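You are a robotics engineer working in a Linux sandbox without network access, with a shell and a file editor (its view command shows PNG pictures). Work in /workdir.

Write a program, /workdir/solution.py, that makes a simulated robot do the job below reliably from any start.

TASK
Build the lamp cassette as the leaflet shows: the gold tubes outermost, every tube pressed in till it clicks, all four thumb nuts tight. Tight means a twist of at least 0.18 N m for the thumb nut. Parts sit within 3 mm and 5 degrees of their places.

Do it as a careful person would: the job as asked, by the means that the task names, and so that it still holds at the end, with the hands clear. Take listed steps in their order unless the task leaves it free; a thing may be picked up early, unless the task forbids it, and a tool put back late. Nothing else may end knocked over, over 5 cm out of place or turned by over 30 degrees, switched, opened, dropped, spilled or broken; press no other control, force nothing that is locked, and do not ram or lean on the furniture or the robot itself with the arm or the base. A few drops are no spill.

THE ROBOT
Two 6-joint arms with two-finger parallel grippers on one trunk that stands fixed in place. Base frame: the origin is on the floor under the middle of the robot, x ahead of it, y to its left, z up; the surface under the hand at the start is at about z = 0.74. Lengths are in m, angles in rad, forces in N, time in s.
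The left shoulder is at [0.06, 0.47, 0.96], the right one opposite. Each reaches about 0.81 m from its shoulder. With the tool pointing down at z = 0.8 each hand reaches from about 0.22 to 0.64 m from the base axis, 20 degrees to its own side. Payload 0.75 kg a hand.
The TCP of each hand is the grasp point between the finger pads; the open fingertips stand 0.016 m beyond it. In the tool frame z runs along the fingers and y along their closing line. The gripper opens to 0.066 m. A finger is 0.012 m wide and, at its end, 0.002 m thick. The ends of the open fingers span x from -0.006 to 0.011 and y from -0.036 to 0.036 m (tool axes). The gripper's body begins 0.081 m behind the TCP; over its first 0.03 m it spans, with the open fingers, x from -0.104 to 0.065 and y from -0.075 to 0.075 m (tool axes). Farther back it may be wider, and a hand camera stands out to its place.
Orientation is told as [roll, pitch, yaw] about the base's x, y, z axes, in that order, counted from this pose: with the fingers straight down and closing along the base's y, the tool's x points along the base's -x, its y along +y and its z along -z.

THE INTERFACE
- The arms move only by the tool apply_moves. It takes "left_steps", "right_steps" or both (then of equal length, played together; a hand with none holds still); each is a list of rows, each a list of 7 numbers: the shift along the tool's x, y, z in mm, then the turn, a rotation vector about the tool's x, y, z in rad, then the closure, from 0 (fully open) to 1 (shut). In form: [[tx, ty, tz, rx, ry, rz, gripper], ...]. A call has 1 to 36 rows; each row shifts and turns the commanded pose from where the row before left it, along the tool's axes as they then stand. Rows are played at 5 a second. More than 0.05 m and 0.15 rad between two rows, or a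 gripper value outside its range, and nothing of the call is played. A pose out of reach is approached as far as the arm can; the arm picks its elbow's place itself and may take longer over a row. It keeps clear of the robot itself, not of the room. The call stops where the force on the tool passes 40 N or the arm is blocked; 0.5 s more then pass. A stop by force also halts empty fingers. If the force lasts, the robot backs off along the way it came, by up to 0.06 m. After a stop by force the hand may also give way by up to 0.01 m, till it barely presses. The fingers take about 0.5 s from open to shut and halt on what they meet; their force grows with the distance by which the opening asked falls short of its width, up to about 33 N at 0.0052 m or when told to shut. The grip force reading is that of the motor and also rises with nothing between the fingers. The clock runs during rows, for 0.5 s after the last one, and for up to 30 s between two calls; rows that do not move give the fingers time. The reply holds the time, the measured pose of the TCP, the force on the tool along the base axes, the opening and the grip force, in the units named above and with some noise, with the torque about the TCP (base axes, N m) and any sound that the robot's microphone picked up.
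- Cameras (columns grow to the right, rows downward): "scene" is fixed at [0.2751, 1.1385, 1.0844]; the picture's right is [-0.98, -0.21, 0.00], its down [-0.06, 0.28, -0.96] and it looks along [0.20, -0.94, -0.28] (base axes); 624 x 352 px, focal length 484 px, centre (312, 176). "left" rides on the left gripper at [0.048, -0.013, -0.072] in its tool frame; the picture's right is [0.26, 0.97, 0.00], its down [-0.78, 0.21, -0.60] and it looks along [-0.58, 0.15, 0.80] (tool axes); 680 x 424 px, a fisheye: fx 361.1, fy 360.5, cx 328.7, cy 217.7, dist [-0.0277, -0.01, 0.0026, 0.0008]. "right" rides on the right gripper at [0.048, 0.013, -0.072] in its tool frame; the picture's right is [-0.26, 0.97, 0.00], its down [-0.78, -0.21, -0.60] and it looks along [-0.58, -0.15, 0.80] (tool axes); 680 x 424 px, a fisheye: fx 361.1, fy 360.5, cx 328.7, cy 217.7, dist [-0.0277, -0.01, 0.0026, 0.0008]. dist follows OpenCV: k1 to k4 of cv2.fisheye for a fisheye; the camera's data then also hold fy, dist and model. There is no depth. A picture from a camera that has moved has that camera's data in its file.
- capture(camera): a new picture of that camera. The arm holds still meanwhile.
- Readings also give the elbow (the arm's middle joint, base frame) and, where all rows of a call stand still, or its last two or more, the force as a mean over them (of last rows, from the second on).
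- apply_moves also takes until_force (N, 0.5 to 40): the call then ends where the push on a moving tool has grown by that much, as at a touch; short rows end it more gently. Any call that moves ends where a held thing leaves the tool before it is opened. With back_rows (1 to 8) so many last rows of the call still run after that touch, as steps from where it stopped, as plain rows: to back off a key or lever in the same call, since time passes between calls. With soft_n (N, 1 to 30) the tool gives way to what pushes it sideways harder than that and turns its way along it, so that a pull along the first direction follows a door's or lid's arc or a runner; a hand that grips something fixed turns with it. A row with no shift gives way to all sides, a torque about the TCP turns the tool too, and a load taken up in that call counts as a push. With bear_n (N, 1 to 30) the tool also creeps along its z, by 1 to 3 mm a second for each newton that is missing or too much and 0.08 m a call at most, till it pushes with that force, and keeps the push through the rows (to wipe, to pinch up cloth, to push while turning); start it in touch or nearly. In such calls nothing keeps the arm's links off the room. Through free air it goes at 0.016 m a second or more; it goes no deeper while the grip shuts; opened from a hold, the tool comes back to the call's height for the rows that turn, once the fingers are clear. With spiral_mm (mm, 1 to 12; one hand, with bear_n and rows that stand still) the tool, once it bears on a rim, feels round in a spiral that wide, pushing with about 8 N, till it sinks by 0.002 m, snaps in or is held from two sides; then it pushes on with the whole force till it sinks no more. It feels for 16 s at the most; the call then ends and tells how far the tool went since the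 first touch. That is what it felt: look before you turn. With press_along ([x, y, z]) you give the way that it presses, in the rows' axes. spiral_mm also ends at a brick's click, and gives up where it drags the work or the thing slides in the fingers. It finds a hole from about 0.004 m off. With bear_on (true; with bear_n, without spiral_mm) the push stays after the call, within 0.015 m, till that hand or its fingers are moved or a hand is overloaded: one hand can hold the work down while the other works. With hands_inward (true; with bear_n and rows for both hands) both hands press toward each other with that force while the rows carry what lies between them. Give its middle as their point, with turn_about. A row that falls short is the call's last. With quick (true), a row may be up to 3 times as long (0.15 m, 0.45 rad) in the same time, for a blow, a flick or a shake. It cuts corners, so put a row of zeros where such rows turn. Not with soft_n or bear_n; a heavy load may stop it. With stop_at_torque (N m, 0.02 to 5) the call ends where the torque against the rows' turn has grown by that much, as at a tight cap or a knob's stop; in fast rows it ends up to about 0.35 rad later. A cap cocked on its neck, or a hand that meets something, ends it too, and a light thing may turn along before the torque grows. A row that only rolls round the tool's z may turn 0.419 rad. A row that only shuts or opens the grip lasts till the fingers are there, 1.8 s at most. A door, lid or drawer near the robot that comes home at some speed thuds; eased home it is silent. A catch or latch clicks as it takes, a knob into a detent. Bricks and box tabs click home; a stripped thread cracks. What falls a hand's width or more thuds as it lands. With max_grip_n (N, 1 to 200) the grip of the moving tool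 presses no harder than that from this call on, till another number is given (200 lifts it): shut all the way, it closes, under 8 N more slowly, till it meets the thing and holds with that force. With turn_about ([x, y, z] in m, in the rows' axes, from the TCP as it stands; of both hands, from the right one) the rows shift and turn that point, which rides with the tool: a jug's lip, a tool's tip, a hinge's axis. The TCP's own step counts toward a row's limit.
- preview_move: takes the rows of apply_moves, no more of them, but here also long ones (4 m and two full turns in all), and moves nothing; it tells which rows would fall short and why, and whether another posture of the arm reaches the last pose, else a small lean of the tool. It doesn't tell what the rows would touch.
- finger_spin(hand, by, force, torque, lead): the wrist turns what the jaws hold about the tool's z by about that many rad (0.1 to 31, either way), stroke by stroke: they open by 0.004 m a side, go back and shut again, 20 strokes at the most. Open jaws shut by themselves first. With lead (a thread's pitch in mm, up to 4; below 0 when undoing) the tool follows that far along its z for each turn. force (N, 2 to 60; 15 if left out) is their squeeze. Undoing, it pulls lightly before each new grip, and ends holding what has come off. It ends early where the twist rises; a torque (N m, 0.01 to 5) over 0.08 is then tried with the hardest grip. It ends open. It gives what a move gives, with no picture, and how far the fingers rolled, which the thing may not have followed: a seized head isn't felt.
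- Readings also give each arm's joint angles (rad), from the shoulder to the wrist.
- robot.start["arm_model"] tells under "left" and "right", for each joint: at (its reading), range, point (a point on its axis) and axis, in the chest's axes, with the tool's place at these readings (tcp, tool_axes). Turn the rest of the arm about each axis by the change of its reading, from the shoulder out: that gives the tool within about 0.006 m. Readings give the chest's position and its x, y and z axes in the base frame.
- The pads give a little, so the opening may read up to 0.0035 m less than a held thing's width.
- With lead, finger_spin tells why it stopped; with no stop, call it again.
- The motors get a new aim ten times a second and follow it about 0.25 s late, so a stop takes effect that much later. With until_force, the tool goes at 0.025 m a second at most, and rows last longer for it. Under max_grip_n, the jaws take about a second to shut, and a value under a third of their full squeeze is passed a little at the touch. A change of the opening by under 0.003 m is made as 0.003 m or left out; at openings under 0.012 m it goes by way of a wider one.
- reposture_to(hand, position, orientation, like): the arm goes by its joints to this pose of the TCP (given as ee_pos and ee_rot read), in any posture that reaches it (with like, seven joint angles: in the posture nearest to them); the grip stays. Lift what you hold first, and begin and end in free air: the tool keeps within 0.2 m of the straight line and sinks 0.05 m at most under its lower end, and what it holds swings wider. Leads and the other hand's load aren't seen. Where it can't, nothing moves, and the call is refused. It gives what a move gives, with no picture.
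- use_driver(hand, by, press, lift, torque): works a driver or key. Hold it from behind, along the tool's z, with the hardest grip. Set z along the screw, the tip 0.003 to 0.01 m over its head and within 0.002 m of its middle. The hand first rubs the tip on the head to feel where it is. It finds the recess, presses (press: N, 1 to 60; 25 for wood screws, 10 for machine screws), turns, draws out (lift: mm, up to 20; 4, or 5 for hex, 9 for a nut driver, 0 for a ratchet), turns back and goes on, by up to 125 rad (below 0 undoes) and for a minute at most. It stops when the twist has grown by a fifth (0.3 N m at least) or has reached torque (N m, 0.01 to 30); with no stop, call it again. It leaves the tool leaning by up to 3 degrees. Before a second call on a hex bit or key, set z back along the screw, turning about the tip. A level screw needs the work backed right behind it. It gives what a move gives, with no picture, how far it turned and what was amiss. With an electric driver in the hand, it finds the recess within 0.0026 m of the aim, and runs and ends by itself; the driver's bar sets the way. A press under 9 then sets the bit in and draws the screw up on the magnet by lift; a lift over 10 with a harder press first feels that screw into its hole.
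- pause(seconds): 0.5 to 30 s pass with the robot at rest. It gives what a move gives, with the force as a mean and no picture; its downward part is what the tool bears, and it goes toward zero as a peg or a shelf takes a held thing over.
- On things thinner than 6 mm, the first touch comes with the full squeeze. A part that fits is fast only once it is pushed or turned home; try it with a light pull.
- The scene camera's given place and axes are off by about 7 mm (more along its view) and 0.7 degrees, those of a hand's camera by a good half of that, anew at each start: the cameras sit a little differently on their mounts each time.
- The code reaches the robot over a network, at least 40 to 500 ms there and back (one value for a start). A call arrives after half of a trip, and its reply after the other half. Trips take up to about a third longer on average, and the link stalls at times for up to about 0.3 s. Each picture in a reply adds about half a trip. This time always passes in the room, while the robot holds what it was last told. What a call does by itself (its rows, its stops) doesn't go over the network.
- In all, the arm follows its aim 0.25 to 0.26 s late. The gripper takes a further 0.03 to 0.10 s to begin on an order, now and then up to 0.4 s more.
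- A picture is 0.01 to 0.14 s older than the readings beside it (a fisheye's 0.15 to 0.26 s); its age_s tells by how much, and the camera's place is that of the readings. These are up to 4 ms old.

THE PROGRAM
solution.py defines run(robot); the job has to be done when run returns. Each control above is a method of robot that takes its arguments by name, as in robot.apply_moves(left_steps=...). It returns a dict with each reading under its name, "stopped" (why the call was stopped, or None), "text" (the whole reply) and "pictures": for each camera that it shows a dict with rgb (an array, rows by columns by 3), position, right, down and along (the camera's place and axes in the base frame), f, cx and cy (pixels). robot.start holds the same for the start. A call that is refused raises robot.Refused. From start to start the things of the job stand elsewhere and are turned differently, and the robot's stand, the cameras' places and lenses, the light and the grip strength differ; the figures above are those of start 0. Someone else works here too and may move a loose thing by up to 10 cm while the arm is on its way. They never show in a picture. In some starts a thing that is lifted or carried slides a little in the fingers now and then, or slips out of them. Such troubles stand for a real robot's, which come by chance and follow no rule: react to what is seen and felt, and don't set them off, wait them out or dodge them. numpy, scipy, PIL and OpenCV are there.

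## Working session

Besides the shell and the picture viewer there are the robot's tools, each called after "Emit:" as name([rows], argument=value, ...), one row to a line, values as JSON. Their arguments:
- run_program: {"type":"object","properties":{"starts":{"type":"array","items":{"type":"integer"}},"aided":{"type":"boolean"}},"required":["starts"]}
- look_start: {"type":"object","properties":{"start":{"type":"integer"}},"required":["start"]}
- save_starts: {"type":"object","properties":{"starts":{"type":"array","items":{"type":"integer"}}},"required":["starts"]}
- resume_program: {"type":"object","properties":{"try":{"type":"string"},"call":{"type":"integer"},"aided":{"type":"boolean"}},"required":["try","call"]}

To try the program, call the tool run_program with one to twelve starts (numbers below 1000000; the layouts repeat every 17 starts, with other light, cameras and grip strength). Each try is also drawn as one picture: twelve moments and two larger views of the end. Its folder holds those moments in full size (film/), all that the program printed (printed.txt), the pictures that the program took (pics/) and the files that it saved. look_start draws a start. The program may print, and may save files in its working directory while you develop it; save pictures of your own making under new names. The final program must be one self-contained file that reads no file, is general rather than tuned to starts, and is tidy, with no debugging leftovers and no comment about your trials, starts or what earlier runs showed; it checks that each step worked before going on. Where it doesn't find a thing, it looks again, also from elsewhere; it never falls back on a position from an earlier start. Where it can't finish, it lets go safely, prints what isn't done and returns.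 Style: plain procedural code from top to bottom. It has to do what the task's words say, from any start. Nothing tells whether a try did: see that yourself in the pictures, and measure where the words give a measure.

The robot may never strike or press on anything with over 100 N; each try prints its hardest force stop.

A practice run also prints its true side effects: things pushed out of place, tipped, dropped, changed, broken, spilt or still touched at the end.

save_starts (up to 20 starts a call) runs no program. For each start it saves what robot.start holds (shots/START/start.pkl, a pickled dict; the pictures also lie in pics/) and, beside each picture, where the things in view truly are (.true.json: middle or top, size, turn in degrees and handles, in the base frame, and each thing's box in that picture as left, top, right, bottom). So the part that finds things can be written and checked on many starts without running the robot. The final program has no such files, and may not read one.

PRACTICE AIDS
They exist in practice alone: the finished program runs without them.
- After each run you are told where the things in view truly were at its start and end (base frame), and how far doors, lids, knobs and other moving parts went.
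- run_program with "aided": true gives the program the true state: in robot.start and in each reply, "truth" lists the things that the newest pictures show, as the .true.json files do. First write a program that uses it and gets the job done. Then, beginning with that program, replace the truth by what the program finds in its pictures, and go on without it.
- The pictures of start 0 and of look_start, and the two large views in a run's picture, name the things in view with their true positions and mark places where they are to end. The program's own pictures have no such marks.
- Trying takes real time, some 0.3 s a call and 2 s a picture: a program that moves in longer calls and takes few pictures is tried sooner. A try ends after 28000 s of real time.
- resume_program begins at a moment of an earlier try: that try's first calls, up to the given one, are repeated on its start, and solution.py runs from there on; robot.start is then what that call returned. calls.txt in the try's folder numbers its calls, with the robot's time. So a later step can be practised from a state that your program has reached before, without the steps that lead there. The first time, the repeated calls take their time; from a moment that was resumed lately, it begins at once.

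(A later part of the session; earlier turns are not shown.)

```bash
cd /workdir; cat dev/cam.py; cat dev/fit.py; cat lay.py; python3 lay.py
```

```text
import numpy as np, cv2, pickle
from kin import *
def view(p):
    R=np.array([p['right'],p['down'],p['along']]).T
    U,_,V=np.linalg.svd(R)
    return dict(R=U@V,c=np.array(p['position'],float),f=np.array([p['f'],p.get('fy',p['f'])]),pp=np.array([p['cx'],p['cy']]),k=np.array(p.get('dist',[0,0,0,0])),fish=p.get('model')=='fisheye',rgb=p['rgb'])
def pix(v,X):
    if not v['fish']: return X[...,:2]/np.maximum(X[...,2:],1e-6)*v['f']+v['pp']
    r=np.hypot(X[...,0],X[...,1])+1e-12; th=np.arctan2(r,X[...,2]); t2=th*th;k=v['k']
    d=th*(1+t2*(k[0]+t2*(k[1]+t2*(k[2]+t2*k[3]))))
    return X[...,:2]*(d/r)[...,None]*v['f']+v['pp']
def rays(v,uv):
    a=(np.asarray(uv,float)-v['pp'])/v['f']
    if not v['fish']:
        X=np.concatenate([a,np.ones_like(a[...,:1])],-1); return X/np.linalg.norm(X,axis=-1,keepdims=True)
    d=np.linalg.norm(a,axis=-1)+1e-12;th=d.copy();k=v['k']
    for i in range(6):
        t2=th*th; th=d/(1+t2*(k[0]+t2*(k[1]+t2*(k[2]+t2*k[3]))))
    return np.concatenate([a*(np.sin(th)/d)[...,None],np.cos(th)[...,None]],-1)
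def load(run):
    L=pickle.load(open(f'runs/{run}/log.pkl','rb')); out=[];last=L[0][1]
    for e in L[1:]:
        tag,r=e[:2]
        if 'left_ee_pos' in r: last=r
        for c,p in r.get('pictures',{}).items():
            v=view(p); v.update(tag=tag,cam=c,r=last,truth=r.get('truth'),cmd=e[2] if len(e)>2 else None); out.append(v)
    return L[0][1],out
import numpy as np, cv2
from cam import *
def box(x0,x1,y0,y1,z0,z1): return np.array([[min(x0,x1),min(y0,y1),z0],[max(x0,x1),max(y0,y1),z1]],float)/1000
def inside(P,B): return ((P[:,None]>B[None,:,0])&(P[:,None]<B[None,:,1])).all(2).any(1)
def box_samples(B,step=0.004):
    out=[]
    for bi,b in enumerate(B):
        for ax in range(3):
            a1,a2=(ax+1)%3,(ax+2)%3
            Ln=b[1,ax]-b[0,ax]; n=int(max(1,round(Ln/step))) if Ln>0.0035 else 0
            for s1 in(0,1):
                for s2 in(0,1):
                    for t in (np.arange(n)+.5)/max(n,1):
                        w=np.zeros(3);w[ax]=t;w[a1]=s1;w[a2]=s2
                        out.append([bi,ax,*w])
    out=np.array(out);bi=out[:,0].astype(int);ax=out[:,1].astype(int);w=out[:,2:]
    P=B[bi,0]+w*(B[bi,1]-B[bi,0]);E=np.eye(3);cnt=0
    for s1 in(-1,1):
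        for s2 in(-1,1):
            Q=P+3e-4*(s1*E[(ax+1)%3]+s2*E[(ax+2)%3]); cnt=cnt+(inside(Q,B)|(Q[:,2]<0))
    k=(cnt==1)|(cnt==3)
    return bi[k],w[k],E[ax[k]]
def hidden(c,P,B,eps=2e-4):
    d=P-c;d[np.abs(d)<1e-9]=1e-9;inv=(1/d).astype(np.float32);lo=(B[:,0]+eps-c).astype(np.float32);hi=(B[:,1]-eps-c).astype(np.float32)
    tn=-1e9;tf=1e9
    for k in range(3):
        t0=inv[:,k,None]*lo[:,k];t1=inv[:,k,None]*hi[:,k]
        tn=np.maximum(tn,np.minimum(t0,t1));tf=np.minimum(tf,np.maximum(t0,t1))
    return ((tn<tf)&(tn<1)&(tf>0)).any(1)
def cyl_samples(C,c,ns=None):
    # C: (a,b,r) ends and radius -> silhouette lines and rims
    P=[];D=[];ok=[]
    for a,b,r,n in C:
        u=(b-a)/np.linalg.norm(b-a);w=c-a-u*((c-a)@u);dist=np.linalg.norm(w);w/=dist;s=np.cross(u,w)
        co=min(r/dist,1);si=np.sqrt(1-co*co)
        for sg in(-1,1):
            for t in (np.arange(n)+.5)/n: P.append(a+(b-a)*t+r*(co*w+sg*si*s));D.append(u);ok.append(True)
        m=12 if r<0.006 else 24
        an=np.arange(m)*2*np.pi/m;cs,sn=np.cos(an)[:,None],np.sin(an)[:,None]
        for e,sg in((a,-1),(b,1)):
            P.extend(e+r*(cs*w+sn*s));D.extend(cs*s-sn*w);ok.extend((sg*(c-e)@u>0)|(cs[:,0]>0.3))
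    return np.array(P).reshape(-1,3),np.array(D).reshape(-1,3),np.array(ok,bool)
def cyl_hidden(c,P,C,eps=2e-4):
    h=np.zeros(len(P),bool);d=P-c
    for a,b,r,n in C:
        L=np.linalg.norm(b-a);u=(b-a)/L;o=c-a;ou=o@u;du=d@u;du[np.abs(du)<1e-9]=1e-9
        op=o-ou*u;dp=d-du[:,None]*u
        A=(dp*dp).sum(1)+1e-15;Bq=dp@op;disc=Bq*Bq-A*(op@op-(r-eps)**2)
        sq=np.sqrt(np.maximum(disc,0));t0=(eps-ou)/du;t1=(L-eps-ou)/du
        tn=np.maximum((-Bq-sq)/A,np.minimum(t0,t1));tf=np.minimum((-Bq+sq)/A,np.maximum(t0,t1))
        h|=(disc>0)&(tn<tf)&(tn<1)&(tf>0)
    return h
def prep(v):
    if 'img' not in v: v['img']=cv2.GaussianBlur(v['rgb'].astype(np.float32),(0,0),0.7)
def search(v,uv,n,R,sig):
    prep(v)
    s=np.arange(-R-1,R+1.01,0.5);t=np.c_[-n[:,1],n[:,0]];pr=0
    for o in(-1.5,0,1.5):
        m=(uv[:,None]+s[None,:,None]*n[:,None]+o*t[:,None]).astype(np.float32)
        pr=pr+cv2.remap(v['img'],m[...,0],m[...,1],cv2.INTER_LINEAR,borderMode=cv2.BORDER_REPLICATE)/3
    g=np.linalg.norm(pr[:,2:]-pr[:,:-2],axis=2);s=s[1:-1]
    pk=(g[:,1:-1]>=g[:,:-2])&(g[:,1:-1]>g[:,2:])
    sc=np.sqrt(g[:,1:-1])*pk*np.exp(-s[1:-1]**2/2/sig**2)*(g[:,1:-1]>4)
    j=sc.argmax(1)+1;i=np.arange(len(j));a,b,c=g[i,j-1],g[i,j],g[i,j+1]
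    off=s[j]+0.5*np.clip(0.5*(a-c)/np.minimum(a-2*b+c,-1e-6),-1,1)
    return off,np.where(sc.max(1)>0,b,0)
def draw(v,uv,col=(0,255,0),sc=2,im=None):
    if im is None: im=cv2.resize((255*(v['rgb'][:,:,::-1]/255.)**0.7).astype(np.uint8),None,fx=sc,fy=sc,interpolation=cv2.INTER_CUBIC)
    for p in uv: cv2.circle(im,(int((p[0]+.5)*sc*16-8),int((p[1]+.5)*sc*16-8)),14,col,-1,cv2.LINE_AA,4)
    return im
def finger_mask(V):
    m=np.percentile(np.array([v['rgb'].max(2) for v in V]),85,axis=0)
    return cv2.dilate((m<75).astype(np.uint8),np.ones((7,7)))>0
def lens(v,g):
    if 'f0' not in v: v['f0'],v['pp0'],v['k0']=v['f'],v['pp'],v['k']
    return dict(f=v['f0']+g.get('df',0)+np.array([0,g.get('dfy',0)]),pp=v['pp0']+[g.get('dcx',0),g.get('dcy',0)],k=v['k0']+[g.get('dk',0)/100,0,0,0])
class Prob:
    """Joint fit of a parametric model and the camera poses (in the part's frame)."""
    def __init__(s,model,g,fixed,views,step=0.004):
        s.model,s.g,s.fixed,s.V,s.step=model,dict(g),fixed,views,step
    def points(s,g,c):
        B,C=s.model(g)
        P=B[s.bi,0]+s.w*(B[s.bi,1]-B[s.bi,0]) if len(B) else np.zeros((0,3))
        P2,D2,ok=cyl_samples(C,c)
        return np.vstack([P,P2]),np.vstack([s.D,D2]),np.r_[np.ones(len(P),bool),ok],B,C
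    def iterate(s,R,sig,dims=True,only=None,prior=1):
        B,C=s.model(s.g)
        if dims or not hasattr(s,'bi'): s.bi,s.w,s.D=box_samples(B,s.step) if len(B) else (np.zeros(0,int),np.zeros((0,3)),np.zeros((0,3)))
        free=[k for k in s.g if k not in s.fixed] if dims else []
        nf=len(free);Hs=np.eye(nf)*0.5;bs=np.zeros(nf);keep=[]
        for v in (only or s.V):
            Rc,c=v['Ro'],v['co']
            v.update(lens(v,s.g))
            P,D,ok,B,C=s.points(s.g,c)
            X=(P-c)@Rc;uv=pix(v,X);t=pix(v,X+1e-4*D@Rc)-uv;ln=np.linalg.norm(t,axis=1)+1e-12;t/=ln[:,None];n=np.c_[-t[:,1],t[:,0]]
            ok&=(X[:,2]>0.01)&(uv[:,0]>3)&(uv[:,0]<676)&(uv[:,1]>3)&(uv[:,1]<420)&(ln*np.linalg.norm(X,axis=1)>1e-4*361*0.3)
            k=np.where(ok)[0];k=k[~v['mask'][uv[k,1].astype(int),uv[k,0].astype(int)]]
            if len(B): k=k[~hidden(c,P[k],B)]
            k=k[~cyl_hidden(c,P[k],C)]
            v['uv']=uv[k]
            if len(k)<10: v['q']=(len(k),0,0);continue
            off,g=search(v,uv[k],n[k],R,sig)
            w=np.minimum(g/15,1)/(1+(off/(sig*0.5))**2)**2
            v['q']=(len(k),round(float(np.mean((np.abs(off)<1)&(g>0))),2),round(float(np.sqrt((w*off**2).sum()/w.sum())),2))
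            Xk=X[k];Jx=np.stack([((pix(v,Xk+1e-6*e)-uv[k])*n[k]).sum(1)/1e-6 for e in np.eye(3)],1)
            Jw=Jx@Rc.T
            J=np.c_[-Jw,np.cross(Jw,P[k]-c)]
            Jd=np.zeros((len(k),nf))
            for j,nm in enumerate(free):
                g2=dict(s.g);g2[nm]+=0.01
                if nm[0]=='d': Jd[:,j]=((pix(dict(v,**lens(v,g2)),Xk)-uv[k])*n[k]).sum(1)/0.01
                else: Jd[:,j]=((s.points(g2,c)[0][k]-P[k])*Jw).sum(1)/0.01
            H=J.T@(w[:,None]*J)+prior*np.diag([1e4]*3+[1e3]*3)*sig**2;Hi=np.linalg.inv(H);b=J.T@(w*off);Hc=J.T@(w[:,None]*Jd)
            Hs+=Jd.T@(w[:,None]*Jd)-Hc.T@Hi@Hc;bs+=Jd.T@(w*off)-Hc.T@Hi@b;keep.append((v,Hi,b,Hc))
        d=np.linalg.solve(Hs,bs) if nf else np.zeros(0)
        for j,nm in enumerate(free): s.g[nm]+=d[j]
        for v,Hi,b,Hc in keep:
            e=Hi@(b-Hc@d);v['co']=v['co']+e[:3];v['Ro']=rv2R(e[3:])@v['Ro']
def housing(g):
    globals().update(g);B=[box(-X0,X0,-Y0,Y0,0,ZF)];C=[]
    for a in(-1,1):
        B+=[box(a*X0,a*X1,-Y1,Y1,0,H),box(-X0,X0,a*Y0,a*Y1,0,SH),box(-LX,LX,a*LY,a*LY1,SH,LH),box(a*RX,a*X0,-Y0,Y0,ZF,RH)]
        for b in(-1,1):
            B.append(box(a*PX,a*X0,b*Y0,b*Y1,SH,PH))
            C.append((np.array([a*SX,b*SY,H])/1000,np.array([a*SX,b*SY,ST])/1000,SR/1000,4))
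            for i in range(6):
                y=(i-2.5)*CP;B.append(box(a*CX0,a*CX1,y+b*CG,y+b*(CG+CT),RH,CH))
    return np.array(B),C
def cyl(a,b,r,n): return (np.array(a,float)/1000,np.array(b,float)/1000,r/1000,n)
def cradle(g):
    globals().update(g);B=[box(-BX,BX,-BY,BY,0,BZ)];C=[]
    for a in(-1,1):
        B.append(box(a*RX0,a*RX1,-BY,BY,BZ,RZ))
        for i in range(7):
            y=(i-3)*34;B.append(box(a*RX0,a*RX1,max(y-TW,-BY),min(y+TW,BY),RZ,TZ))
    for i in range(6):
        y=(i-2.5)*34+g.get('o%d'%i,0);x=g.get('x%d'%i,0)
        C+=[cyl([x-GL,y,Z],[x+GL,y,Z],GR,30),cyl([x-TL,y,Z],[x-GL,y,Z],CR,5),cyl([x+GL,y,Z],[x+TL,y,Z],CR,5)]
    return np.array(B),C
def cover(g):
    globals().update(g)
    return np.array([box(-PW,PW,-PL,PL,0,PT),box(HX-HW,HX+HW,-HL,HL,PT,HH)]),[cyl([OX,s*OY,PT-0.05],[OX,s*OY,PT],OR,0) for s in(-1,1)]
def nut(g):
    globals().update(g)
    return np.zeros((0,2,3)),[cyl([0,0,N0],[0,0,N1],NR,4),cyl([0,0,0],[0,0,N0],UR,3),cyl([0,0,N1],[0,0,N1+0.05],IR,0),cyl([0,0,N1+0.05],[0,0,N1+0.1],JR,0)]
def guard(g):
    globals().update(g);B=[box(-GX+FW,GX-FW,-MW,MW,0,GT),box(-HL,HL,-HW,HW,GT,HH)];C=[]
    for a in(-1,1): B+=[box(a*GX,a*(GX-FW),-GY,GY,0,GT),box(-GX+FW,GX-FW,a*GY,a*(GY-EW),0,GT)]
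    for i in range(7): C.append(cyl([(i-3)*WP,-GY+EW,WZ],[(i-3)*WP,GY-EW,WZ],WR,40))
    return np.array(B),C
import json,pickle,sys
import numpy as np
for s in range(17):
    d=pickle.load(open(f'shots/{s}/start.pkl','rb'))
    th={}
    for c in ['scene','left','right']:
        for t in json.load(open(f'shots/{s}/pics/000_{c}.true.json'))['things']:
            th[(t['name'],tuple(t['centre']))]=t
    sc=d['pictures']['scene']
    print('==',s,'L',d['left_ee_pos'],'R',d['right_ee_pos'],'cam',sc['position'],sc['f'],sc['rgb'].shape, 'chest',d['chest position'])
    for k in sorted(th):
        t=th[k]
        if 'tube' in t['name']: continue
        print('   ',t['name'],t['centre'],t['size'],t['yaw'],t['foot_top_z'])
    print('    tubes',[(t['name'][0],t['centre'][:2]) for k,t in sorted(th.items(),key=lambda a:a[0][1]) if 'tube' in t['name']], [t['size'] for t in th.values() if 'tube' in t['name']][0])
== 0 L [0.4485, 0.291, 0.9966] R [0.33, -0.1276, 0.9921] cam [0.2751 1.1385 1.0844] 483.6 (352, 624, 3) chest [-0.0002, 0.0002, 0.9601]
    cassette housing [0.486, 0.05, 0.771] [0.25, 0.234, 0.063] 180.0 [0.74, 0.803]
    cassette leaflet [0.797, 0.073, 0.873] [0.42, 0.193, 0.265] -100.0 [0.74, 1.005]
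    end cover [0.589, -0.47, 0.75] [0.054, 0.223, 0.02] 101.0 [0.74, 0.76]
    end cover [0.608, 0.548, 0.75] [0.054, 0.223, 0.02] 36.0 [0.74, 0.76]
    lamp cradle [0.463, 0.289, 0.749] [0.194, 0.212, 0.018] -94.0 [0.74, 0.758]
    thumb nut [0.285, 0.055, 0.749] [0.026, 0.025, 0.018] -25.0 [0.74, 0.758]
    thumb nut [0.302, 0.272, 0.749] [0.026, 0.025, 0.018] 18.0 [0.74, 0.758]
    thumb nut [0.308, 0.189, 0.749] [0.026, 0.025, 0.018] 96.0 [0.74, 0.758]
    thumb nut [0.324, 0.428, 0.749] [0.026, 0.025, 0.018] -132.0 [0.74, 0.758]
    wire guard [0.435, -0.199, 0.753] [0.156, 0.224, 0.026] -107.0 [0.74, 0.766]
    tubes [('r', [0.377, 0.295]), ('g', [0.411, 0.293]), ('r', [0.445, 0.29]), ('r', [0.478, 0.288]), ('g', [0.512, 0.286]), ('r', [0.546, 0.283])] [0.19, 0.016, 0.016]
== 1 L [0.3815, 0.3537, 1.0224] R [0.3517, -0.0361, 0.9607] cam [ 0.4292 -0.8416  1.2376] 405.4 (352, 624, 3) chest [-0.0, 0.0001, 0.9601]
    cassette housing [0.536, 0.099, 0.771] [0.25, 0.234, 0.063] -94.0 [0.74, 0.803]
    end cover [0.483, 0.607, 0.75] [0.054, 0.223, 0.02] -144.0 [0.74, 0.76]
    end cover [0.53, -0.351, 0.75] [0.054, 0.223, 0.02] 91.0 [0.74, 0.76]
    lamp cradle [0.545, 0.355, 0.749] [0.194, 0.212, 0.018] -90.0 [0.74, 0.758]
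    thumb nut [0.343, 0.35, 0.749] [0.026, 0.025, 0.018] 100.0 [0.74, 0.758]
    thumb nut [0.362, 0.188, 0.749] [0.026, 0.025, 0.018] 47.0 [0.74, 0.758]
    thumb nut [0.398, 0.298, 0.749] [0.026, 0.025, 0.018] 5.0 [0.74, 0.758]
    thumb nut [0.404, 0.406, 0.749] [0.026, 0.025, 0.018] -73.0 [0.74, 0.758]
    wire guard [0.512, -0.146, 0.753] [0.156, 0.224, 0.026] -91.0 [0.74, 0.766]
    tubes [('r', [0.458, 0.355]), ('g', [0.492, 0.355]), ('r', [0.526, 0.355]), ('r', [0.56, 0.355]), ('g', [0.594, 0.355]), ('r', [0.628, 0.355])] [0.19, 0.016, 0.016]
== 2 L [0.3219, 0.3145, 1.0083] R [0.3529, -0.0126, 0.9611] cam [ 0.1651 -0.8717  1.1214] 431.3 (352, 624, 3) chest [-0.0001, 0.0001, 0.96]
    cassette housing [0.433, 0.06, 0.771] [0.25, 0.234, 0.063] -92.0 [0.74, 0.803]
    cassette leaflet [0.74, 0.038, 0.873] [0.42, 0.193, 0.265] -85.0 [0.74, 1.005]
    end cover [0.364, -0.375, 0.75] [0.054, 0.223, 0.02] -83.0 [0.74, 0.76]
    end cover [0.497, 0.533, 0.75] [0.054, 0.223, 0.02] 87.0 [0.74, 0.76]
    lamp cradle [0.449, 0.311, 0.749] [0.194, 0.212, 0.018] -89.0 [0.74, 0.758]
    thumb nut [0.246, 0.365, 0.749] [0.026, 0.025, 0.018] 153.0 [0.74, 0.758]
    thumb nut [0.248, 0.17, 0.749] [0.026, 0.025, 0.018] -133.0 [0.74, 0.758]
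    thumb nut [0.265, 0.254, 0.749] [0.026, 0.025, 0.018] 79.0 [0.74, 0.758]
    thumb nut [0.404, 0.446, 0.749] [0.026, 0.025, 0.018] 170.0 [0.74, 0.758]
    wire guard [0.491, -0.219, 0.753] [0.156, 0.224, 0.026] -90.0 [0.74, 0.766]
    tubes [('r', [0.362, 0.31]), ('g', [0.396, 0.311]), ('r', [0.43, 0.311]), ('r', [0.464, 0.312]), ('g', [0.498, 0.312]), ('r', [0.532, 0.313])] [0.19, 0.016, 0.016]
== 3 L [0.3327, 0.3703, 1.0344] R [0.3534, 0.0174, 0.9587] cam [-0.1613  1.2107  1.3405] 483.6 (352, 624, 3) chest [0.0, 0.0001, 0.9601]
    cassette housing [0.46, 0.1, 0.771] [0.25, 0.234, 0.063] -90.0 [0.74, 0.803]
    end cover [0.387, -0.359, 0.75] [0.054, 0.223, 0.02] 87.0 [0.74, 0.76]
    end cover [0.529, 0.506, 0.75] [0.054, 0.223, 0.02] -93.0 [0.74, 0.76]
    lamp cradle [0.465, 0.354, 0.749] [0.194, 0.212, 0.018] -90.0 [0.74, 0.758]
    thumb nut [0.309, 0.302, 0.749] [0.026, 0.025, 0.018] -147.0 [0.74, 0.758]
    thumb nut [0.366, 0.493, 0.749] [0.026, 0.025, 0.018] 148.0 [0.74, 0.758]
    thumb nut [0.366, 0.566, 0.749] [0.026, 0.025, 0.018] -167.0 [0.74, 0.758]
    thumb nut [0.637, 0.094, 0.749] [0.026, 0.025, 0.018] -39.0 [0.74, 0.758]
    wire guard [0.534, -0.183, 0.753] [0.156, 0.224, 0.026] 8.0 [0.74, 0.766]
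    tubes [('r', [0.379, 0.354]), ('g', [0.413, 0.354]), ('r', [0.447, 0.354]), ('r', [0.481, 0.354]), ('g', [0.515, 0.353]), ('r', [0.549, 0.353])] [0.19, 0.016, 0.016]
== 4 L [0.3903, 0.4496, 1.0398] R [0.353, -0.0217, 0.9616] cam [0.033  1.0097 1.1336] 471.3 (352, 624, 3) chest [0.0002, 0.0002, 0.96]
    cassette housing [0.503, 0.149, 0.771] [0.25, 0.234, 0.063] 80.0 [0.74, 0.803]
    end cover [0.497, -0.248, 0.75] [0.054, 0.223, 0.02] -3.0 [0.74, 0.76]
    end cover [0.504, 0.552, 0.75] [0.054, 0.223, 0.02] -92.0 [0.74, 0.76]
    lamp cradle [0.545, 0.405, 0.749] [0.194, 0.212, 0.018] -90.0 [0.74, 0.758]
    thumb nut [0.344, 0.512, 0.749] [0.026, 0.025, 0.018] -133.0 [0.74, 0.758]
    thumb nut [0.378, 0.363, 0.749] [0.026, 0.025, 0.018] 151.0 [0.74, 0.758]
    thumb nut [0.476, 0.633, 0.749] [0.026, 0.025, 0.018] -112.0 [0.74, 0.758]
    thumb nut [0.566, 0.669, 0.749] [0.026, 0.025, 0.018] -100.0 [0.74, 0.758]
    wire guard [0.635, -0.137, 0.753] [0.156, 0.224, 0.026] -178.0 [0.74, 0.766]
    tubes [('r', [0.459, 0.405]), ('g', [0.493, 0.405]), ('r', [0.527, 0.405]), ('r', [0.561, 0.405]), ('g', [0.595, 0.405]), ('r', [0.629, 0.405])] [0.19, 0.016, 0.016]
== 5 L [0.4208, 0.3615, 1.0132] R [0.3496, -0.051, 0.9614] cam [-0.0033  0.9631  1.2247] 381.0 (352, 624, 3) chest [-0.0002, 0.0, 0.96]
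    cassette housing [0.443, 0.047, 0.771] [0.25, 0.234, 0.063] -85.0 [0.74, 0.803]
    cassette leaflet [0.742, 0.038, 0.873] [0.42, 0.193, 0.265] -100.0 [0.74, 1.005]
    end cover [0.346, 0.548, 0.75] [0.054, 0.223, 0.02] 77.0 [0.74, 0.76]
    end cover [0.382, -0.434, 0.75] [0.054, 0.223, 0.02] -60.0 [0.74, 0.76]
    lamp cradle [0.44, 0.327, 0.749] [0.194, 0.212, 0.018] -85.0 [0.74, 0.758]
    thumb nut [0.245, 0.406, 0.749] [0.026, 0.025, 0.018] -158.0 [0.74, 0.758]
    thumb nut [0.259, 0.202, 0.749] [0.026, 0.025, 0.018] 56.0 [0.74, 0.758]
    thumb nut [0.265, 0.043, 0.749] [0.026, 0.025, 0.018] -96.0 [0.74, 0.758]
    thumb nut [0.597, 0.343, 0.749] [0.026, 0.025, 0.018] 3.0 [0.74, 0.758]
    wire guard [0.437, -0.186, 0.753] [0.156, 0.224, 0.026] -90.0 [0.74, 0.766]
    tubes [('r', [0.354, 0.32]), ('g', [0.387, 0.323]), ('r', [0.421, 0.325]), ('r', [0.455, 0.328]), ('g', [0.489, 0.331]), ('r', [0.523, 0.334])] [0.19, 0.016, 0.016]
== 6 L [0.3939, 0.2394, 1.0041] R [0.3519, -0.0399, 0.9926] cam [0.2846 0.9543 1.1246] 425.2 (352, 624, 3) chest [-0.0002, 0.0, 0.9601]
    cassette housing [0.485, 0.032, 0.771] [0.25, 0.234, 0.063] -97.0 [0.74, 0.803]
    end cover [0.47, 0.455, 0.75] [0.054, 0.223, 0.02] -90.0 [0.74, 0.76]
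    end cover [0.578, -0.425, 0.75] [0.054, 0.223, 0.02] 102.0 [0.74, 0.76]
    lamp cradle [0.509, 0.301, 0.749] [0.194, 0.212, 0.018] -85.0 [0.74, 0.758]
    thumb nut [0.312, 0.127, 0.749] [0.026, 0.025, 0.018] -133.0 [0.74, 0.758]
    thumb nut [0.317, 0.348, 0.749] [0.026, 0.025, 0.018] -23.0 [0.74, 0.758]
    thumb nut [0.32, 0.436, 0.749] [0.026, 0.025, 0.018] 122.0 [0.74, 0.758]
    thumb nut [0.351, 0.262, 0.749] [0.026, 0.025, 0.018] -92.0 [0.74, 0.758]
    wire guard [0.426, -0.242, 0.753] [0.156, 0.224, 0.026] -90.0 [0.74, 0.766]
    tubes [('r', [0.423, 0.293]), ('g', [0.457, 0.296]), ('r', [0.491, 0.299]), ('r', [0.524, 0.302]), ('g', [0.558, 0.305]), ('r', [0.592, 0.308])] [0.19, 0.016, 0.016]
== 7 L [0.3666, 0.4612, 1.0396] R [0.3537, 0.0143, 0.9613] cam [ 0.2704 -0.8819  1.1682] 421.5 (352, 624, 3) chest [-0.0001, -0.0003, 0.9601]
    cassette housing [0.443, 0.106, 0.771] [0.25, 0.234, 0.063] -88.0 [0.74, 0.803]
    cassette leaflet [0.739, 0.101, 0.873] [0.42, 0.193, 0.265] -83.0 [0.74, 1.005]
    end cover [0.363, -0.366, 0.75] [0.054, 0.223, 0.02] -74.0 [0.74, 0.76]
    end cover [0.488, 0.612, 0.75] [0.054, 0.223, 0.02] 83.0 [0.74, 0.76]
    lamp cradle [0.431, 0.394, 0.749] [0.194, 0.212, 0.018] -95.0 [0.74, 0.758]
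    thumb nut [0.247, 0.489, 0.749] [0.026, 0.025, 0.018] 69.0 [0.74, 0.758]
    thumb nut [0.259, 0.123, 0.749] [0.026, 0.025, 0.018] 16.0 [0.74, 0.758]
    thumb nut [0.26, 0.246, 0.749] [0.026, 0.025, 0.018] 142.0 [0.74, 0.758]
    thumb nut [0.667, 0.391, 0.749] [0.026, 0.025, 0.018] -84.0 [0.74, 0.758]
    wire guard [0.433, -0.142, 0.753] [0.156, 0.224, 0.026] -95.0 [0.74, 0.766]
    tubes [('r', [0.345, 0.401]), ('g', [0.378, 0.398]), ('r', [0.412, 0.395]), ('r', [0.446, 0.393]), ('g', [0.48, 0.39]), ('r', [0.514, 0.387])] [0.19, 0.016, 0.016]
== 8 L [0.3452, 0.2353, 1.0421] R [0.3508, -0.0414, 0.9608] cam [ 0.1648 -0.9056  1.1188] 464.7 (352, 624, 3) chest [0.0, -0.0, 0.96]
    cassette housing [0.446, 0.093, 0.771] [0.25, 0.234, 0.063] -84.0 [0.74, 0.803]
    cassette leaflet [0.735, 0.064, 0.873] [0.42, 0.193, 0.265] -89.0 [0.74, 1.005]
    end cover [0.42, 0.505, 0.75] [0.054, 0.223, 0.02] -90.0 [0.74, 0.76]
    end cover [0.443, -0.368, 0.75] [0.054, 0.223, 0.02] 29.0 [0.74, 0.76]
    lamp cradle [0.466, 0.363, 0.749] [0.194, 0.212, 0.018] -89.0 [0.74, 0.758]
    thumb nut [0.251, 0.013, 0.749] [0.026, 0.025, 0.018] -111.0 [0.74, 0.758]
    thumb nut [0.254, 0.24, 0.749] [0.026, 0.025, 0.018] -93.0 [0.74, 0.758]
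    thumb nut [0.27, 0.181, 0.749] [0.026, 0.025, 0.018] -16.0 [0.74, 0.758]
    thumb nut [0.406, 0.609, 0.749] [0.026, 0.025, 0.018] 158.0 [0.74, 0.758]
    wire guard [0.458, -0.143, 0.753] [0.156, 0.224, 0.026] -89.0 [0.74, 0.766]
    tubes [('r', [0.379, 0.361]), ('g', [0.413, 0.362]), ('r', [0.447, 0.363]), ('r', [0.481, 0.363]), ('g', [0.515, 0.364]), ('r', [0.549, 0.364])] [0.19, 0.016, 0.016]
== 9 L [0.3727, 0.307, 1.0497] R [0.2862, -0.049, 1.0546] cam [0.2137 1.0593 1.2089] 421.9 (352, 624, 3) chest [-0.0, 0.0002, 0.9601]
    cassette housing [0.512, 0.107, 0.771] [0.25, 0.234, 0.063] 1.0 [0.74, 0.803]
    end cover [0.539, -0.397, 0.75] [0.054, 0.223, 0.02] -51.0 [0.74, 0.76]
    end cover [0.576, 0.582, 0.75] [0.054, 0.223, 0.02] 105.0 [0.74, 0.76]
    lamp cradle [0.508, 0.355, 0.749] [0.194, 0.212, 0.018] -89.0 [0.74, 0.758]
    thumb nut [0.321, 0.161, 0.749] [0.026, 0.025, 0.018] 135.0 [0.74, 0.758]
    thumb nut [0.326, 0.373, 0.749] [0.026, 0.025, 0.018] -147.0 [0.74, 0.758]
    thumb nut [0.332, 0.28, 0.749] [0.026, 0.025, 0.018] 50.0 [0.74, 0.758]
    thumb nut [0.379, 0.487, 0.749] [0.026, 0.025, 0.018] 92.0 [0.74, 0.758]
    wire guard [0.465, -0.167, 0.753] [0.156, 0.224, 0.026] -116.0 [0.74, 0.766]
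    tubes [('r', [0.421, 0.353]), ('g', [0.455, 0.354]), ('r', [0.489, 0.355]), ('r', [0.523, 0.355]), ('g', [0.557, 0.356]), ('r', [0.591, 0.357])] [0.19, 0.016, 0.016]
== 10 L [0.4247, 0.3445, 1.0469] R [0.3471, -0.0699, 0.9613] cam [-0.3577  1.0707  1.4874] 483.6 (352, 624, 3) chest [0.0, -0.0, 0.96]
    cassette housing [0.481, 0.097, 0.771] [0.25, 0.234, 0.063] -89.0 [0.74, 0.803]
    end cover [0.574, 0.578, 0.75] [0.054, 0.223, 0.02] 78.0 [0.74, 0.76]
    end cover [0.613, -0.375, 0.75] [0.054, 0.223, 0.02] 85.0 [0.74, 0.76]
    lamp cradle [0.555, 0.361, 0.749] [0.194, 0.212, 0.018] -103.0 [0.74, 0.758]
    thumb nut [0.339, 0.318, 0.749] [0.026, 0.025, 0.018] 99.0 [0.74, 0.758]
    thumb nut [0.34, 0.509, 0.749] [0.026, 0.025, 0.018] 138.0 [0.74, 0.758]
    thumb nut [0.379, 0.422, 0.749] [0.026, 0.025, 0.018] 4.0 [0.74, 0.758]
    thumb nut [0.384, 0.307, 0.749] [0.026, 0.025, 0.018] 8.0 [0.74, 0.758]
    wire guard [0.578, -0.185, 0.753] [0.156, 0.224, 0.026] -112.0 [0.74, 0.766]
    tubes [('r', [0.471, 0.38]), ('g', [0.504, 0.372]), ('r', [0.537, 0.365]), ('r', [0.571, 0.358]), ('g', [0.604, 0.35]), ('r', [0.637, 0.343])] [0.19, 0.016, 0.016]
== 11 L [0.3278, 0.2606, 1.0913] R [0.3524, -0.0343, 0.9976] cam [-0.233   1.5295  1.585 ] 483.6 (352, 624, 3) chest [0.0001, -0.0001, 0.96]
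    cassette housing [0.484, 0.038, 0.771] [0.25, 0.234, 0.063] -19.0 [0.74, 0.803]
    cassette leaflet [0.771, -0.057, 0.873] [0.42, 0.193, 0.265] -91.0 [0.74, 1.005]
    end cover [0.469, 0.522, 0.75] [0.054, 0.223, 0.02] 97.0 [0.74, 0.76]
    end cover [0.494, -0.457, 0.75] [0.054, 0.223, 0.02] -72.0 [0.74, 0.76]
    lamp cradle [0.495, 0.305, 0.749] [0.194, 0.212, 0.018] -90.0 [0.74, 0.758]
    thumb nut [0.287, 0.39, 0.749] [0.026, 0.025, 0.018] 95.0 [0.74, 0.758]
    thumb nut [0.289, 0.466, 0.749] [0.026, 0.025, 0.018] -170.0 [0.74, 0.758]
    thumb nut [0.308, 0.261, 0.749] [0.026, 0.025, 0.018] -140.0 [0.74, 0.758]
    thumb nut [0.377, 0.443, 0.749] [0.026, 0.025, 0.018] -43.0 [0.74, 0.758]
    wire guard [0.419, -0.233, 0.753] [0.156, 0.224, 0.026] 90.0 [0.74, 0.766]
    tubes [('r', [0.408, 0.305]), ('g', [0.442, 0.305]), ('r', [0.476, 0.305]), ('r', [0.51, 0.305]), ('g', [0.544, 0.305]), ('r', [0.578, 0.305])] [0.19, 0.016, 0.016]
== 12 L [0.3911, 0.4225, 1.042] R [0.3533, -0.0134, 0.9616] cam [-0.0144  1.0506  1.1381] 483.6 (352, 624, 3) chest [0.0, 0.0001, 0.9599]
    cassette housing [0.521, 0.173, 0.771] [0.25, 0.234, 0.063] -79.0 [0.74, 0.803]
    end cover [0.509, -0.292, 0.75] [0.054, 0.223, 0.02] -28.0 [0.74, 0.76]
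    end cover [0.55, 0.614, 0.75] [0.054, 0.223, 0.02] -93.0 [0.74, 0.76]
    lamp cradle [0.555, 0.455, 0.749] [0.194, 0.212, 0.018] -85.0 [0.74, 0.758]
    thumb nut [0.341, 0.581, 0.749] [0.026, 0.025, 0.018] -75.0 [0.74, 0.758]
    thumb nut [0.348, 0.524, 0.749] [0.026, 0.025, 0.018] -179.0 [0.74, 0.758]
    thumb nut [0.407, 0.507, 0.749] [0.026, 0.025, 0.018] 119.0 [0.74, 0.758]
    thumb nut [0.5, 0.719, 0.749] [0.026, 0.025, 0.018] 145.0 [0.74, 0.758]
    wire guard [0.533, -0.064, 0.753] [0.156, 0.224, 0.026] -90.0 [0.74, 0.766]
    tubes [('r', [0.468, 0.448]), ('g', [0.502, 0.451]), ('r', [0.536, 0.454]), ('r', [0.57, 0.456]), ('g', [0.604, 0.459]), ('r', [0.638, 0.462])] [0.19, 0.016, 0.016]
== 13 L [0.3625, 0.209, 1.0018] R [0.3399, -0.0981, 0.9898] cam [ 0.2242 -1.2644  1.3164] 483.6 (352, 624, 3) chest [0.0001, 0.0, 0.9598]
    cassette housing [0.482, 0.03, 0.771] [0.25, 0.234, 0.063] -85.0 [0.74, 0.803]
    end cover [0.485, 0.525, 0.75] [0.054, 0.223, 0.02] 91.0 [0.74, 0.76]
    end cover [0.497, -0.45, 0.75] [0.054, 0.223, 0.02] -81.0 [0.74, 0.76]
    lamp cradle [0.463, 0.303, 0.749] [0.194, 0.212, 0.018] -91.0 [0.74, 0.758]
    thumb nut [0.285, 0.311, 0.749] [0.026, 0.025, 0.018] -177.0 [0.74, 0.758]
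    thumb nut [0.297, 0.403, 0.749] [0.026, 0.025, 0.018] 164.0 [0.74, 0.758]
    thumb nut [0.306, -0.037, 0.749] [0.026, 0.025, 0.018] -64.0 [0.74, 0.758]
    thumb nut [0.313, 0.223, 0.749] [0.026, 0.025, 0.018] -160.0 [0.74, 0.758]
    wire guard [0.494, -0.241, 0.753] [0.156, 0.224, 0.026] 108.0 [0.74, 0.766]
    tubes [('r', [0.377, 0.304]), ('g', [0.411, 0.304]), ('r', [0.445, 0.304]), ('r', [0.479, 0.303]), ('g', [0.513, 0.303]), ('r', [0.547, 0.303])] [0.19, 0.016, 0.016]
== 14 L [0.3382, 0.2458, 1.0283] R [0.2827, -0.0657, 1.0717] cam [ 0.1734 -0.8136  1.3282] 472.0 (352, 624, 3) chest [0.0, -0.0001, 0.96]
    cassette housing [0.516, 0.086, 0.771] [0.25, 0.234, 0.063] -1.0 [0.74, 0.803]
    end cover [0.483, 0.612, 0.75] [0.054, 0.223, 0.02] -40.0 [0.74, 0.76]
    end cover [0.63, -0.368, 0.75] [0.054, 0.223, 0.02] -111.0 [0.74, 0.76]
    lamp cradle [0.539, 0.346, 0.749] [0.194, 0.212, 0.018] -90.0 [0.74, 0.758]
    thumb nut [0.35, 0.215, 0.749] [0.026, 0.025, 0.018] 82.0 [0.74, 0.758]
    thumb nut [0.357, 0.142, 0.749] [0.026, 0.025, 0.018] -77.0 [0.74, 0.758]
    thumb nut [0.389, 0.425, 0.749] [0.026, 0.025, 0.018] 4.0 [0.74, 0.758]
    thumb nut [0.391, 0.473, 0.749] [0.026, 0.025, 0.018] -104.0 [0.74, 0.758]
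    wire guard [0.483, -0.145, 0.753] [0.156, 0.224, 0.026] -87.0 [0.74, 0.766]
    tubes [('r', [0.453, 0.346]), ('g', [0.487, 0.346]), ('r', [0.521, 0.346]), ('r', [0.555, 0.346]), ('g', [0.589, 0.346]), ('r', [0.623, 0.347])] [0.19, 0.016, 0.016]
== 15 L [0.3277, 0.3784, 1.0473] R [0.3536, -0.0095, 0.9616] cam [-0.0936  1.0175  1.2879] 419.7 (352, 624, 3) chest [-0.0001, -0.0001, 0.96]
    cassette housing [0.325, 0.153, 0.771] [0.25, 0.234, 0.063] 179.0 [0.74, 0.803]
    cassette leaflet [0.662, 0.065, 0.873] [0.42, 0.193, 0.265] -95.0 [0.74, 1.005]
    end cover [0.363, -0.325, 0.75] [0.054, 0.223, 0.02] -157.0 [0.74, 0.76]
    end cover [0.426, 0.629, 0.75] [0.054, 0.223, 0.02] -66.0 [0.74, 0.76]
    lamp cradle [0.383, 0.408, 0.749] [0.194, 0.212, 0.018] -84.0 [0.74, 0.758]
    thumb nut [0.203, 0.315, 0.749] [0.026, 0.025, 0.018] 39.0 [0.74, 0.758]
    thumb nut [0.21, 0.402, 0.749] [0.026, 0.025, 0.018] -114.0 [0.74, 0.758]
    thumb nut [0.23, 0.479, 0.749] [0.026, 0.025, 0.018] -161.0 [0.74, 0.758]
    thumb nut [0.51, 0.266, 0.749] [0.026, 0.025, 0.018] -135.0 [0.74, 0.758]
    wire guard [0.407, -0.073, 0.753] [0.156, 0.224, 0.026] 84.0 [0.74, 0.766]
    tubes [('r', [0.297, 0.398]), ('g', [0.33, 0.402]), ('r', [0.364, 0.406]), ('r', [0.398, 0.409]), ('g', [0.432, 0.413]), ('r', [0.466, 0.417])] [0.19, 0.016, 0.016]
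== 16 L [0.3694, 0.3378, 1.0592] R [0.3528, -0.0163, 0.9609] cam [0.0277 1.0528 1.2881] 403.5 (352, 624, 3) chest [0.0001, -0.0002, 0.96]
    cassette housing [0.399, 0.074, 0.771] [0.25, 0.234, 0.063] -1.0 [0.74, 0.803]
    cassette leaflet [0.697, 0.222, 0.873] [0.42, 0.193, 0.265] -87.0 [0.74, 1.005]
    end cover [0.43, -0.389, 0.75] [0.054, 0.223, 0.02] -128.0 [0.74, 0.76]
    end cover [0.454, 0.577, 0.75] [0.054, 0.223, 0.02] 7.0 [0.74, 0.76]
    lamp cradle [0.431, 0.319, 0.749] [0.194, 0.212, 0.018] -96.0 [0.74, 0.758]
    thumb nut [0.247, 0.254, 0.749] [0.026, 0.025, 0.018] 47.0 [0.74, 0.758]
    thumb nut [0.266, 0.442, 0.749] [0.026, 0.025, 0.018] -104.0 [0.74, 0.758]
    thumb nut [0.267, 0.494, 0.749] [0.026, 0.025, 0.018] 154.0 [0.74, 0.758]
    thumb nut [0.376, 0.578, 0.749] [0.026, 0.025, 0.018] -103.0 [0.74, 0.758]
    wire guard [0.446, -0.159, 0.753] [0.156, 0.224, 0.026] -83.0 [0.74, 0.766]
    tubes [('r', [0.345, 0.327]), ('g', [0.379, 0.324]), ('r', [0.413, 0.321]), ('r', [0.447, 0.318]), ('g', [0.481, 0.314]), ('r', [0.514, 0.311])] [0.19, 0.016, 0.016]
```

View /workdir/start0/pics/000_scene.png

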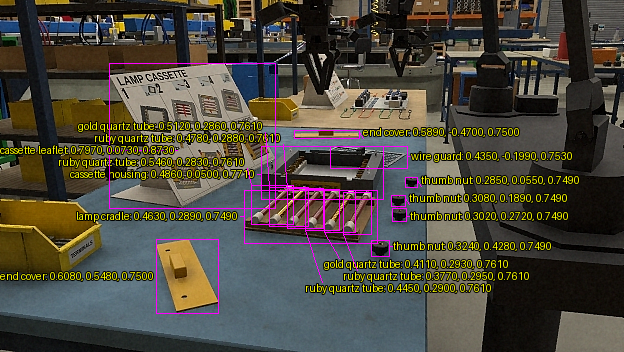

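```bash
cd /workdir; ls d/004_start15 | head -80 | tr '\n' ' '; cat dev/sheet.py dev/crop.py dev/ba3.py dev/ba5.py; ls runs; ls runs/*
```

```text
000_H.png 001_H.png 002_H.png 003_H.png 004_H.png 005_H.png 006_H.png 007_H.png 008_H.png 009_H.png 010_H.png 011_H.png 012_H.png 013_H.png 014_H.png 015_H.png 016_H.png 017_H.png 018_H.png 019_H.png 020_Hc.png 021_Hc.png 022_Hc.png 023_Hc.png 024_Hc.png 025_Hc.png 026_Hc.png 027_Hc.png 028_Hc.png 029_Hc.png 030_Hc.png 031_Hc.png 032_Hc.png 033_Hc.png 034_Hc.png 035_T.png 036_T.png 037_T.png 038_T.png 039_T.png 040_T.png 041_T.png 042_T.png 043_T.png 044_T.png 045_T.png 046_T.png 047_N.png 048_N.png 049_N.png 050_C.png 051_C.png 052_C.png 053_C.png 054_C.png 055_C.png 056_C.png 057_C.png 058_C.png 059_C.png 060_G.png 061_G.png 062_G.png 063_G.png 064_G.png 065_G.png 066_G.png 067_G.png 068_G.png 069_G.png 070_G.png 071_G.png 072_L.png 073_L.png 074_L.png import sys,cv2,numpy as np
# sheet.py out cols scale rot files...
out,cols,sc,rot=sys.argv[1],int(sys.argv[2]),float(sys.argv[3]),int(sys.argv[4])
ims=[]
for f in sys.argv[5:]:
    im=cv2.imread(f)
    if rot: im=im[::-1,::-1].copy()
    im=cv2.resize(im,None,fx=sc,fy=sc,interpolation=cv2.INTER_CUBIC if sc>1 else cv2.INTER_AREA)
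    cv2.putText(im,f.split('/')[-1][:-4],(4,14),0,0.45,(0,255,0),1)
    ims.append(im)
H=max(i.shape[0] for i in ims);W=max(i.shape[1] for i in ims)
ims=[cv2.copyMakeBorder(i,0,H-i.shape[0],0,W-i.shape[1],0) for i in ims]
while len(ims)%cols: ims.append(ims[0]*0)
cv2.imwrite(out,np.vstack([np.hstack(ims[i:i+cols]) for i in range(0,len(ims),cols)]))
import sys,cv2,numpy as np
# crop.py out cols scale gamma file:x0,y0,x1,y1 ...   (coordinates in the picture turned by 180 degrees)
out,cols,sc,gam=sys.argv[1],int(sys.argv[2]),float(sys.argv[3]),float(sys.argv[4])
ims=[]
for a in sys.argv[5:]:
    f,b=a.split(':');x0,y0,x1,y1=map(int,b.split(','))
    im=cv2.imread(f)[::-1,::-1][y0:y1,x0:x1]
    im=(255*(im/255.)**gam).astype(np.uint8)
    im=cv2.resize(im,None,fx=sc,fy=sc,interpolation=cv2.INTER_CUBIC)
    for x in range((x0//20+1)*20,x1,20):
        X=int((x-x0+.5)*sc);cv2.line(im,(X,0),(X,6),(0,255,0));cv2.putText(im,str(x),(X-10,16),0,0.3,(0,255,0))
    for y in range((y0//20+1)*20,y1,20):
        Y=int((y-y0+.5)*sc);cv2.line(im,(0,Y),(6,Y),(0,255,0));cv2.putText(im,str(y),(8,Y+3),0,0.3,(0,255,0))
    ims.append(im)
H=max(i.shape[0] for i in ims);W=max(i.shape[1] for i in ims)
ims=[cv2.copyMakeBorder(i,0,H-i.shape[0],0,W-i.shape[1],0) for i in ims]
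while len(ims)%cols: ims.append(ims[0]*0)
cv2.imwrite(out,np.vstack([np.hstack(ims[i:i+cols]) for i in range(0,len(ims),cols)]))
import sys; sys.path.insert(0,'dev')
from fit import *
from scipy.optimize import least_squares
np.set_printoptions(precision=2,suppress=True,linewidth=200)
st,V=load('004_start15')
m=finger_mask(V[:60])
g,F=pickle.load(open('d/hfit.pkl','rb'))
V=V[:35];h='left';A=make_arm(st,h)
pb=Prob(housing,g,['X1','LY1','Y1'],V)
Rm=np.mean([rpy2R(v['r'][h+'_ee_rot']).T@v['R'] for v in V],0);U,_,W=np.linalg.svd(Rm);Rm=U@W
cm=np.mean([rpy2R(v['r'][h+'_ee_rot']).T@(v['c']-v['r'][h+'_ee_pos']) for v in V],0)
print(Rm,cm*1000)
for v,(Ro,co,q) in zip(V,F):
    v['Ro'],v['co'],v['q'],v['mask']=Ro,co,q,m
    v['qq']=ik(A,v['c']-v['R']@Rm.T@cm,v['R']@Rm.T,np.array(v['r'][h+'_joint angles'])[J6])[0]
def pred(x,v):
    p,R,J,P,W=fk(A,v['qq'],True)
    lever=np.cross(W,p-P)[:,2]
    dq=x[:6]/57.3+np.r_[0,x[15:17]*lever[1:3],0,x[17]*lever[4],0]/57.3
    pt,Rt=fk(A,v['qq']+dq)
    Rh=rv2R([0,0,np.radians(-1+x[14])]);th=np.array([0.325+x[12]/1000,0.153+x[13]/1000,0.74])
    return Rh.T@Rt@rv2R(x[9:12]/57.3)@Rm,Rh.T@(pt+Rt@(cm+x[6:9]/1000)-th)
def obs(R,sg):
    for v in V:
        P,D,ok,B,C=pb.points(pb.g,v['co']);Rc,c=v['Ro'],v['co']
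        X=(P-c)@Rc;uv=pix(v,X);t=pix(v,X+1e-4*D@Rc)-uv;t/=np.linalg.norm(t,axis=1)[:,None]+1e-12;n=np.c_[-t[:,1],t[:,0]]
        ok&=(X[:,2]>0.01)&(uv[:,0]>3)&(uv[:,0]<676)&(uv[:,1]>3)&(uv[:,1]<420)
        k=np.where(ok)[0];k=k[~m[uv[k,1].astype(int),uv[k,0].astype(int)]];k=k[~hidden(c,P[k],B)];k=k[~cyl_hidden(c,P[k],C)]
        off,gg=search(v,uv[k],n[k],R,sg);v['uv']=uv[k];v['in']=np.mean((np.abs(off)<1)&(gg>0));j=gg>8;k=k[j]
        v['o']=(P[k],uv[k]+off[j,None]*n[k],n[k])
def res(x):
    r=[]
    for v in V:
        Ro,co=pred(x,v);P,uv,n=v['o'];v2=dict(v,f=v['f']+x[18],pp=v['pp']+x[19:21],k=v['k']+[x[21]/100,0,0,0])
        r.append(((pix(v2,(P-co)@Ro)-uv)*n).sum(1))
    return np.r_[np.concatenate(r),x/np.r_[[4]*6,[3]*3,[.4]*3,.4,.4,.3,2,2,2,2,2,2,1]*3]
x=np.zeros(22);x[:6]=[3,.5,0,-5.5,-2.2,-1]
pb.bi,pb.w,pb.D=box_samples(housing(g)[0],0.004)
VV=V;V=[v for v in VV if v['q'][1]>0.55]
for it in range(6):
    obs(4,2);x=least_squares(res,x,loss='cauchy',f_scale=0.7,max_nfev=12).x
    if it==0: V=VV
    for v in V: v['Ro'],v['co']=pred(x,v)
    print(x)
obs(3,1.2);print(np.array([v['in'] for v in V]))
for v in V:
    R1,c1=v['Ro'],v['co']
    for R,sg in[(4,2)]*4+[(3,1.2)]*5: pb.iterate(R,sg,False,[v],prior=0.01)
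    tip=R1@Rm.T@(-cm)+c1; tip2=v['Ro']@Rm.T@(-cm)+v['co']
    print(v['q'],(tip2-tip)*1000,np.degrees(R2rv(v['Ro']@R1.T)))
for R,sg in[(3,1.2)]*7: pb.iterate(R,sg,prior=0.01)
print({k:round(float(x),1) for k,x in pb.g.items()})
pickle.dump((pb.g,[(v['Ro'],v['co'],v['q']) for v in V]),open('d/hfit2.pkl','wb'));pickle.dump((x,Rm,cm),open('d/x15.pkl','wb'))
cv2.imwrite('v/a.png',np.vstack([draw(V[i],V[i]['uv'])[::-1,::-1] for i in(21,)]))
import sys; sys.path.insert(0,'dev')
from fit import *
np.set_printoptions(precision=2,suppress=True,linewidth=200)
st,V=load('004_start15')
x,Rm,cm=pickle.load(open('d/x15.pkl','rb'))
h='left';A=make_arm(st,h);m=finger_mask(V[:60])
def pred(v,pos,yaw):
    qq=ik(A,v['c']-v['R']@Rm.T@cm,v['R']@Rm.T,np.array(v['r'][h+'_joint angles'])[J6])[0]
    p,R,J,P,W=fk(A,qq,True)
    lever=np.cross(W,p-P)[:,2]
    dq=x[:6]/57.3+np.r_[0,x[15:17]*lever[1:3],0,x[17]*lever[4],0]/57.3
    pt,Rt=fk(A,qq+dq)
    Rh=rv2R([0,0,np.radians(yaw)]);th=np.array([*pos,0.74])
    v['Ro'],v['co'],v['mask']=Rh.T@Rt@rv2R(x[9:12]/57.3)@Rm,Rh.T@(pt+Rt@(cm+x[6:9]/1000)-th),m
L=dict(df=-4,dcx=0.8,dcy=-2)
rng=np.random.default_rng(0)
def run(model,g,fixed,VV,ns=6,dp=0.003,dr=0.008,prior=0.1):
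    pb=Prob(model,dict(g,**L),fixed+list(L),VV)
    for rep in range(2):
      for v in VV:
        R1,c1=v['Ro'],v['co'];best=None
        for k in range(ns):
            v['Ro']=rv2R(rng.normal(size=3)*dr*(k>0))@R1;v['co']=c1+rng.normal(size=3)*dp*(k>0)
            for R,sg in[(14,7)]*3+[(8,3.5)]*3+[(5,2)]*4+[(3,1.5)]*2: pb.iterate(R,sg,False,[v],prior=prior)
            if best is None or v['q'][1]>best[0][1]: best=(v['q'],v['Ro'],v['co'])
        v['q'],v['Ro'],v['co']=best
      for R,sg in[(10,5)]*4+[(6,3)]*6+[(4,2)]*10: pb.iterate(R,sg,prior=prior/5)
    print({k:round(float(x),1) for k,x in pb.g.items()});print([v['q'][:2] for v in VV])
w=sys.argv[1]
if w=='T':
    VV=V[35:47]
    for v in VV: pred(v,[0.383+0.002,0.408-0.003],-84)
    run(cradle,dict(BX=97,BY=106,BZ=6,RX0=78,RX1=92,RZ=12,TW=7,TZ=18,Z=20.5,GL=75,TL=95,GR=5.5,CR=8,**{'x%d'%i:0 for i in range(6)},**{'o%d'%i:0 for i in range(6)}),['TL'],VV);show=[1,5]
if w=='C':
    VV=V[50:60]
    for v in VV: pred(v,[0.426+0.002,0.629-0.004],-66)
    run(cover,dict(PW=27,PL=111.5,PT=2,HX=9,HW=8,HL=25,HH=20,OX=12,OY=80,OR=3.5),['PL'],VV);show=[3,4]
if w=='G':
    h='right';A=make_arm(st,h);VV=V[60:72];m=finger_mask(V[60:75])
    L=dict(df=0,dcx=0,dcy=0)
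    for v in VV:
        r=v['r'];p=np.array(r[h+'_ee_pos']);R=rpy2R(r[h+'_ee_rot']);Rm=R.T@v['R'];cm=R.T@(v['c']-p)
        Rt=rv2R(np.radians([-2.4,1.6,6.4]))@R;pt=p+[0.0,0.0,0.005];Rh=rv2R([0,0,np.radians(84)])
        v['Ro'],v['co'],v['mask']=Rh.T@Rt@Rm,Rh.T@(pt+Rt@cm-[0.407,-0.073,0.74]),m
    run(guard,dict(GX=78,GY=112,GT=4,FW=9,EW=9,MW=6,HL=20,HW=5,HH=26,WP=17.5,WZ=2,WR=1),['GX','GY'],VV,ns=25,dp=0.006,dr=0.02,prior=0.03);show=[1,5]
cv2.imwrite(f'v/{w}.png',np.hstack([cv2.resize(draw(VV[i],VV[i]['uv'])[::-1,::-1][150:,300:1150],None,fx=0.85,fy=0.85,interpolation=cv2.INTER_AREA) for i in show]))
002_start1
003_start0
004_start15
005_start3
006_start4
runs/002_start1:
pics

runs/003_start0:
calls.txt
film
film.png
log.pkl
pics
printed.txt
solution.py

runs/004_start15:
calls.txt
film
film.png
log.pkl
pics
printed.txt
solution.py

runs/005_start3:
calls.txt
film
film.png
log.pkl
pics
printed.txt
solution.py

runs/006_start4:
calls.txt
film
film.png
log.pkl
pics
printed.txt
solution.py
```

```bash
cd /workdir; D=d/004_start15; python3 dev/sheet.py v/s1.png 2 1.0 1 $D/005_H.png $D/021_Hc.png $D/036_T.png $D/040_T.png $D/048_N.png $D/053_C.png $D/061_G.png $D/073_L.png
```

```text
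(no output)
```

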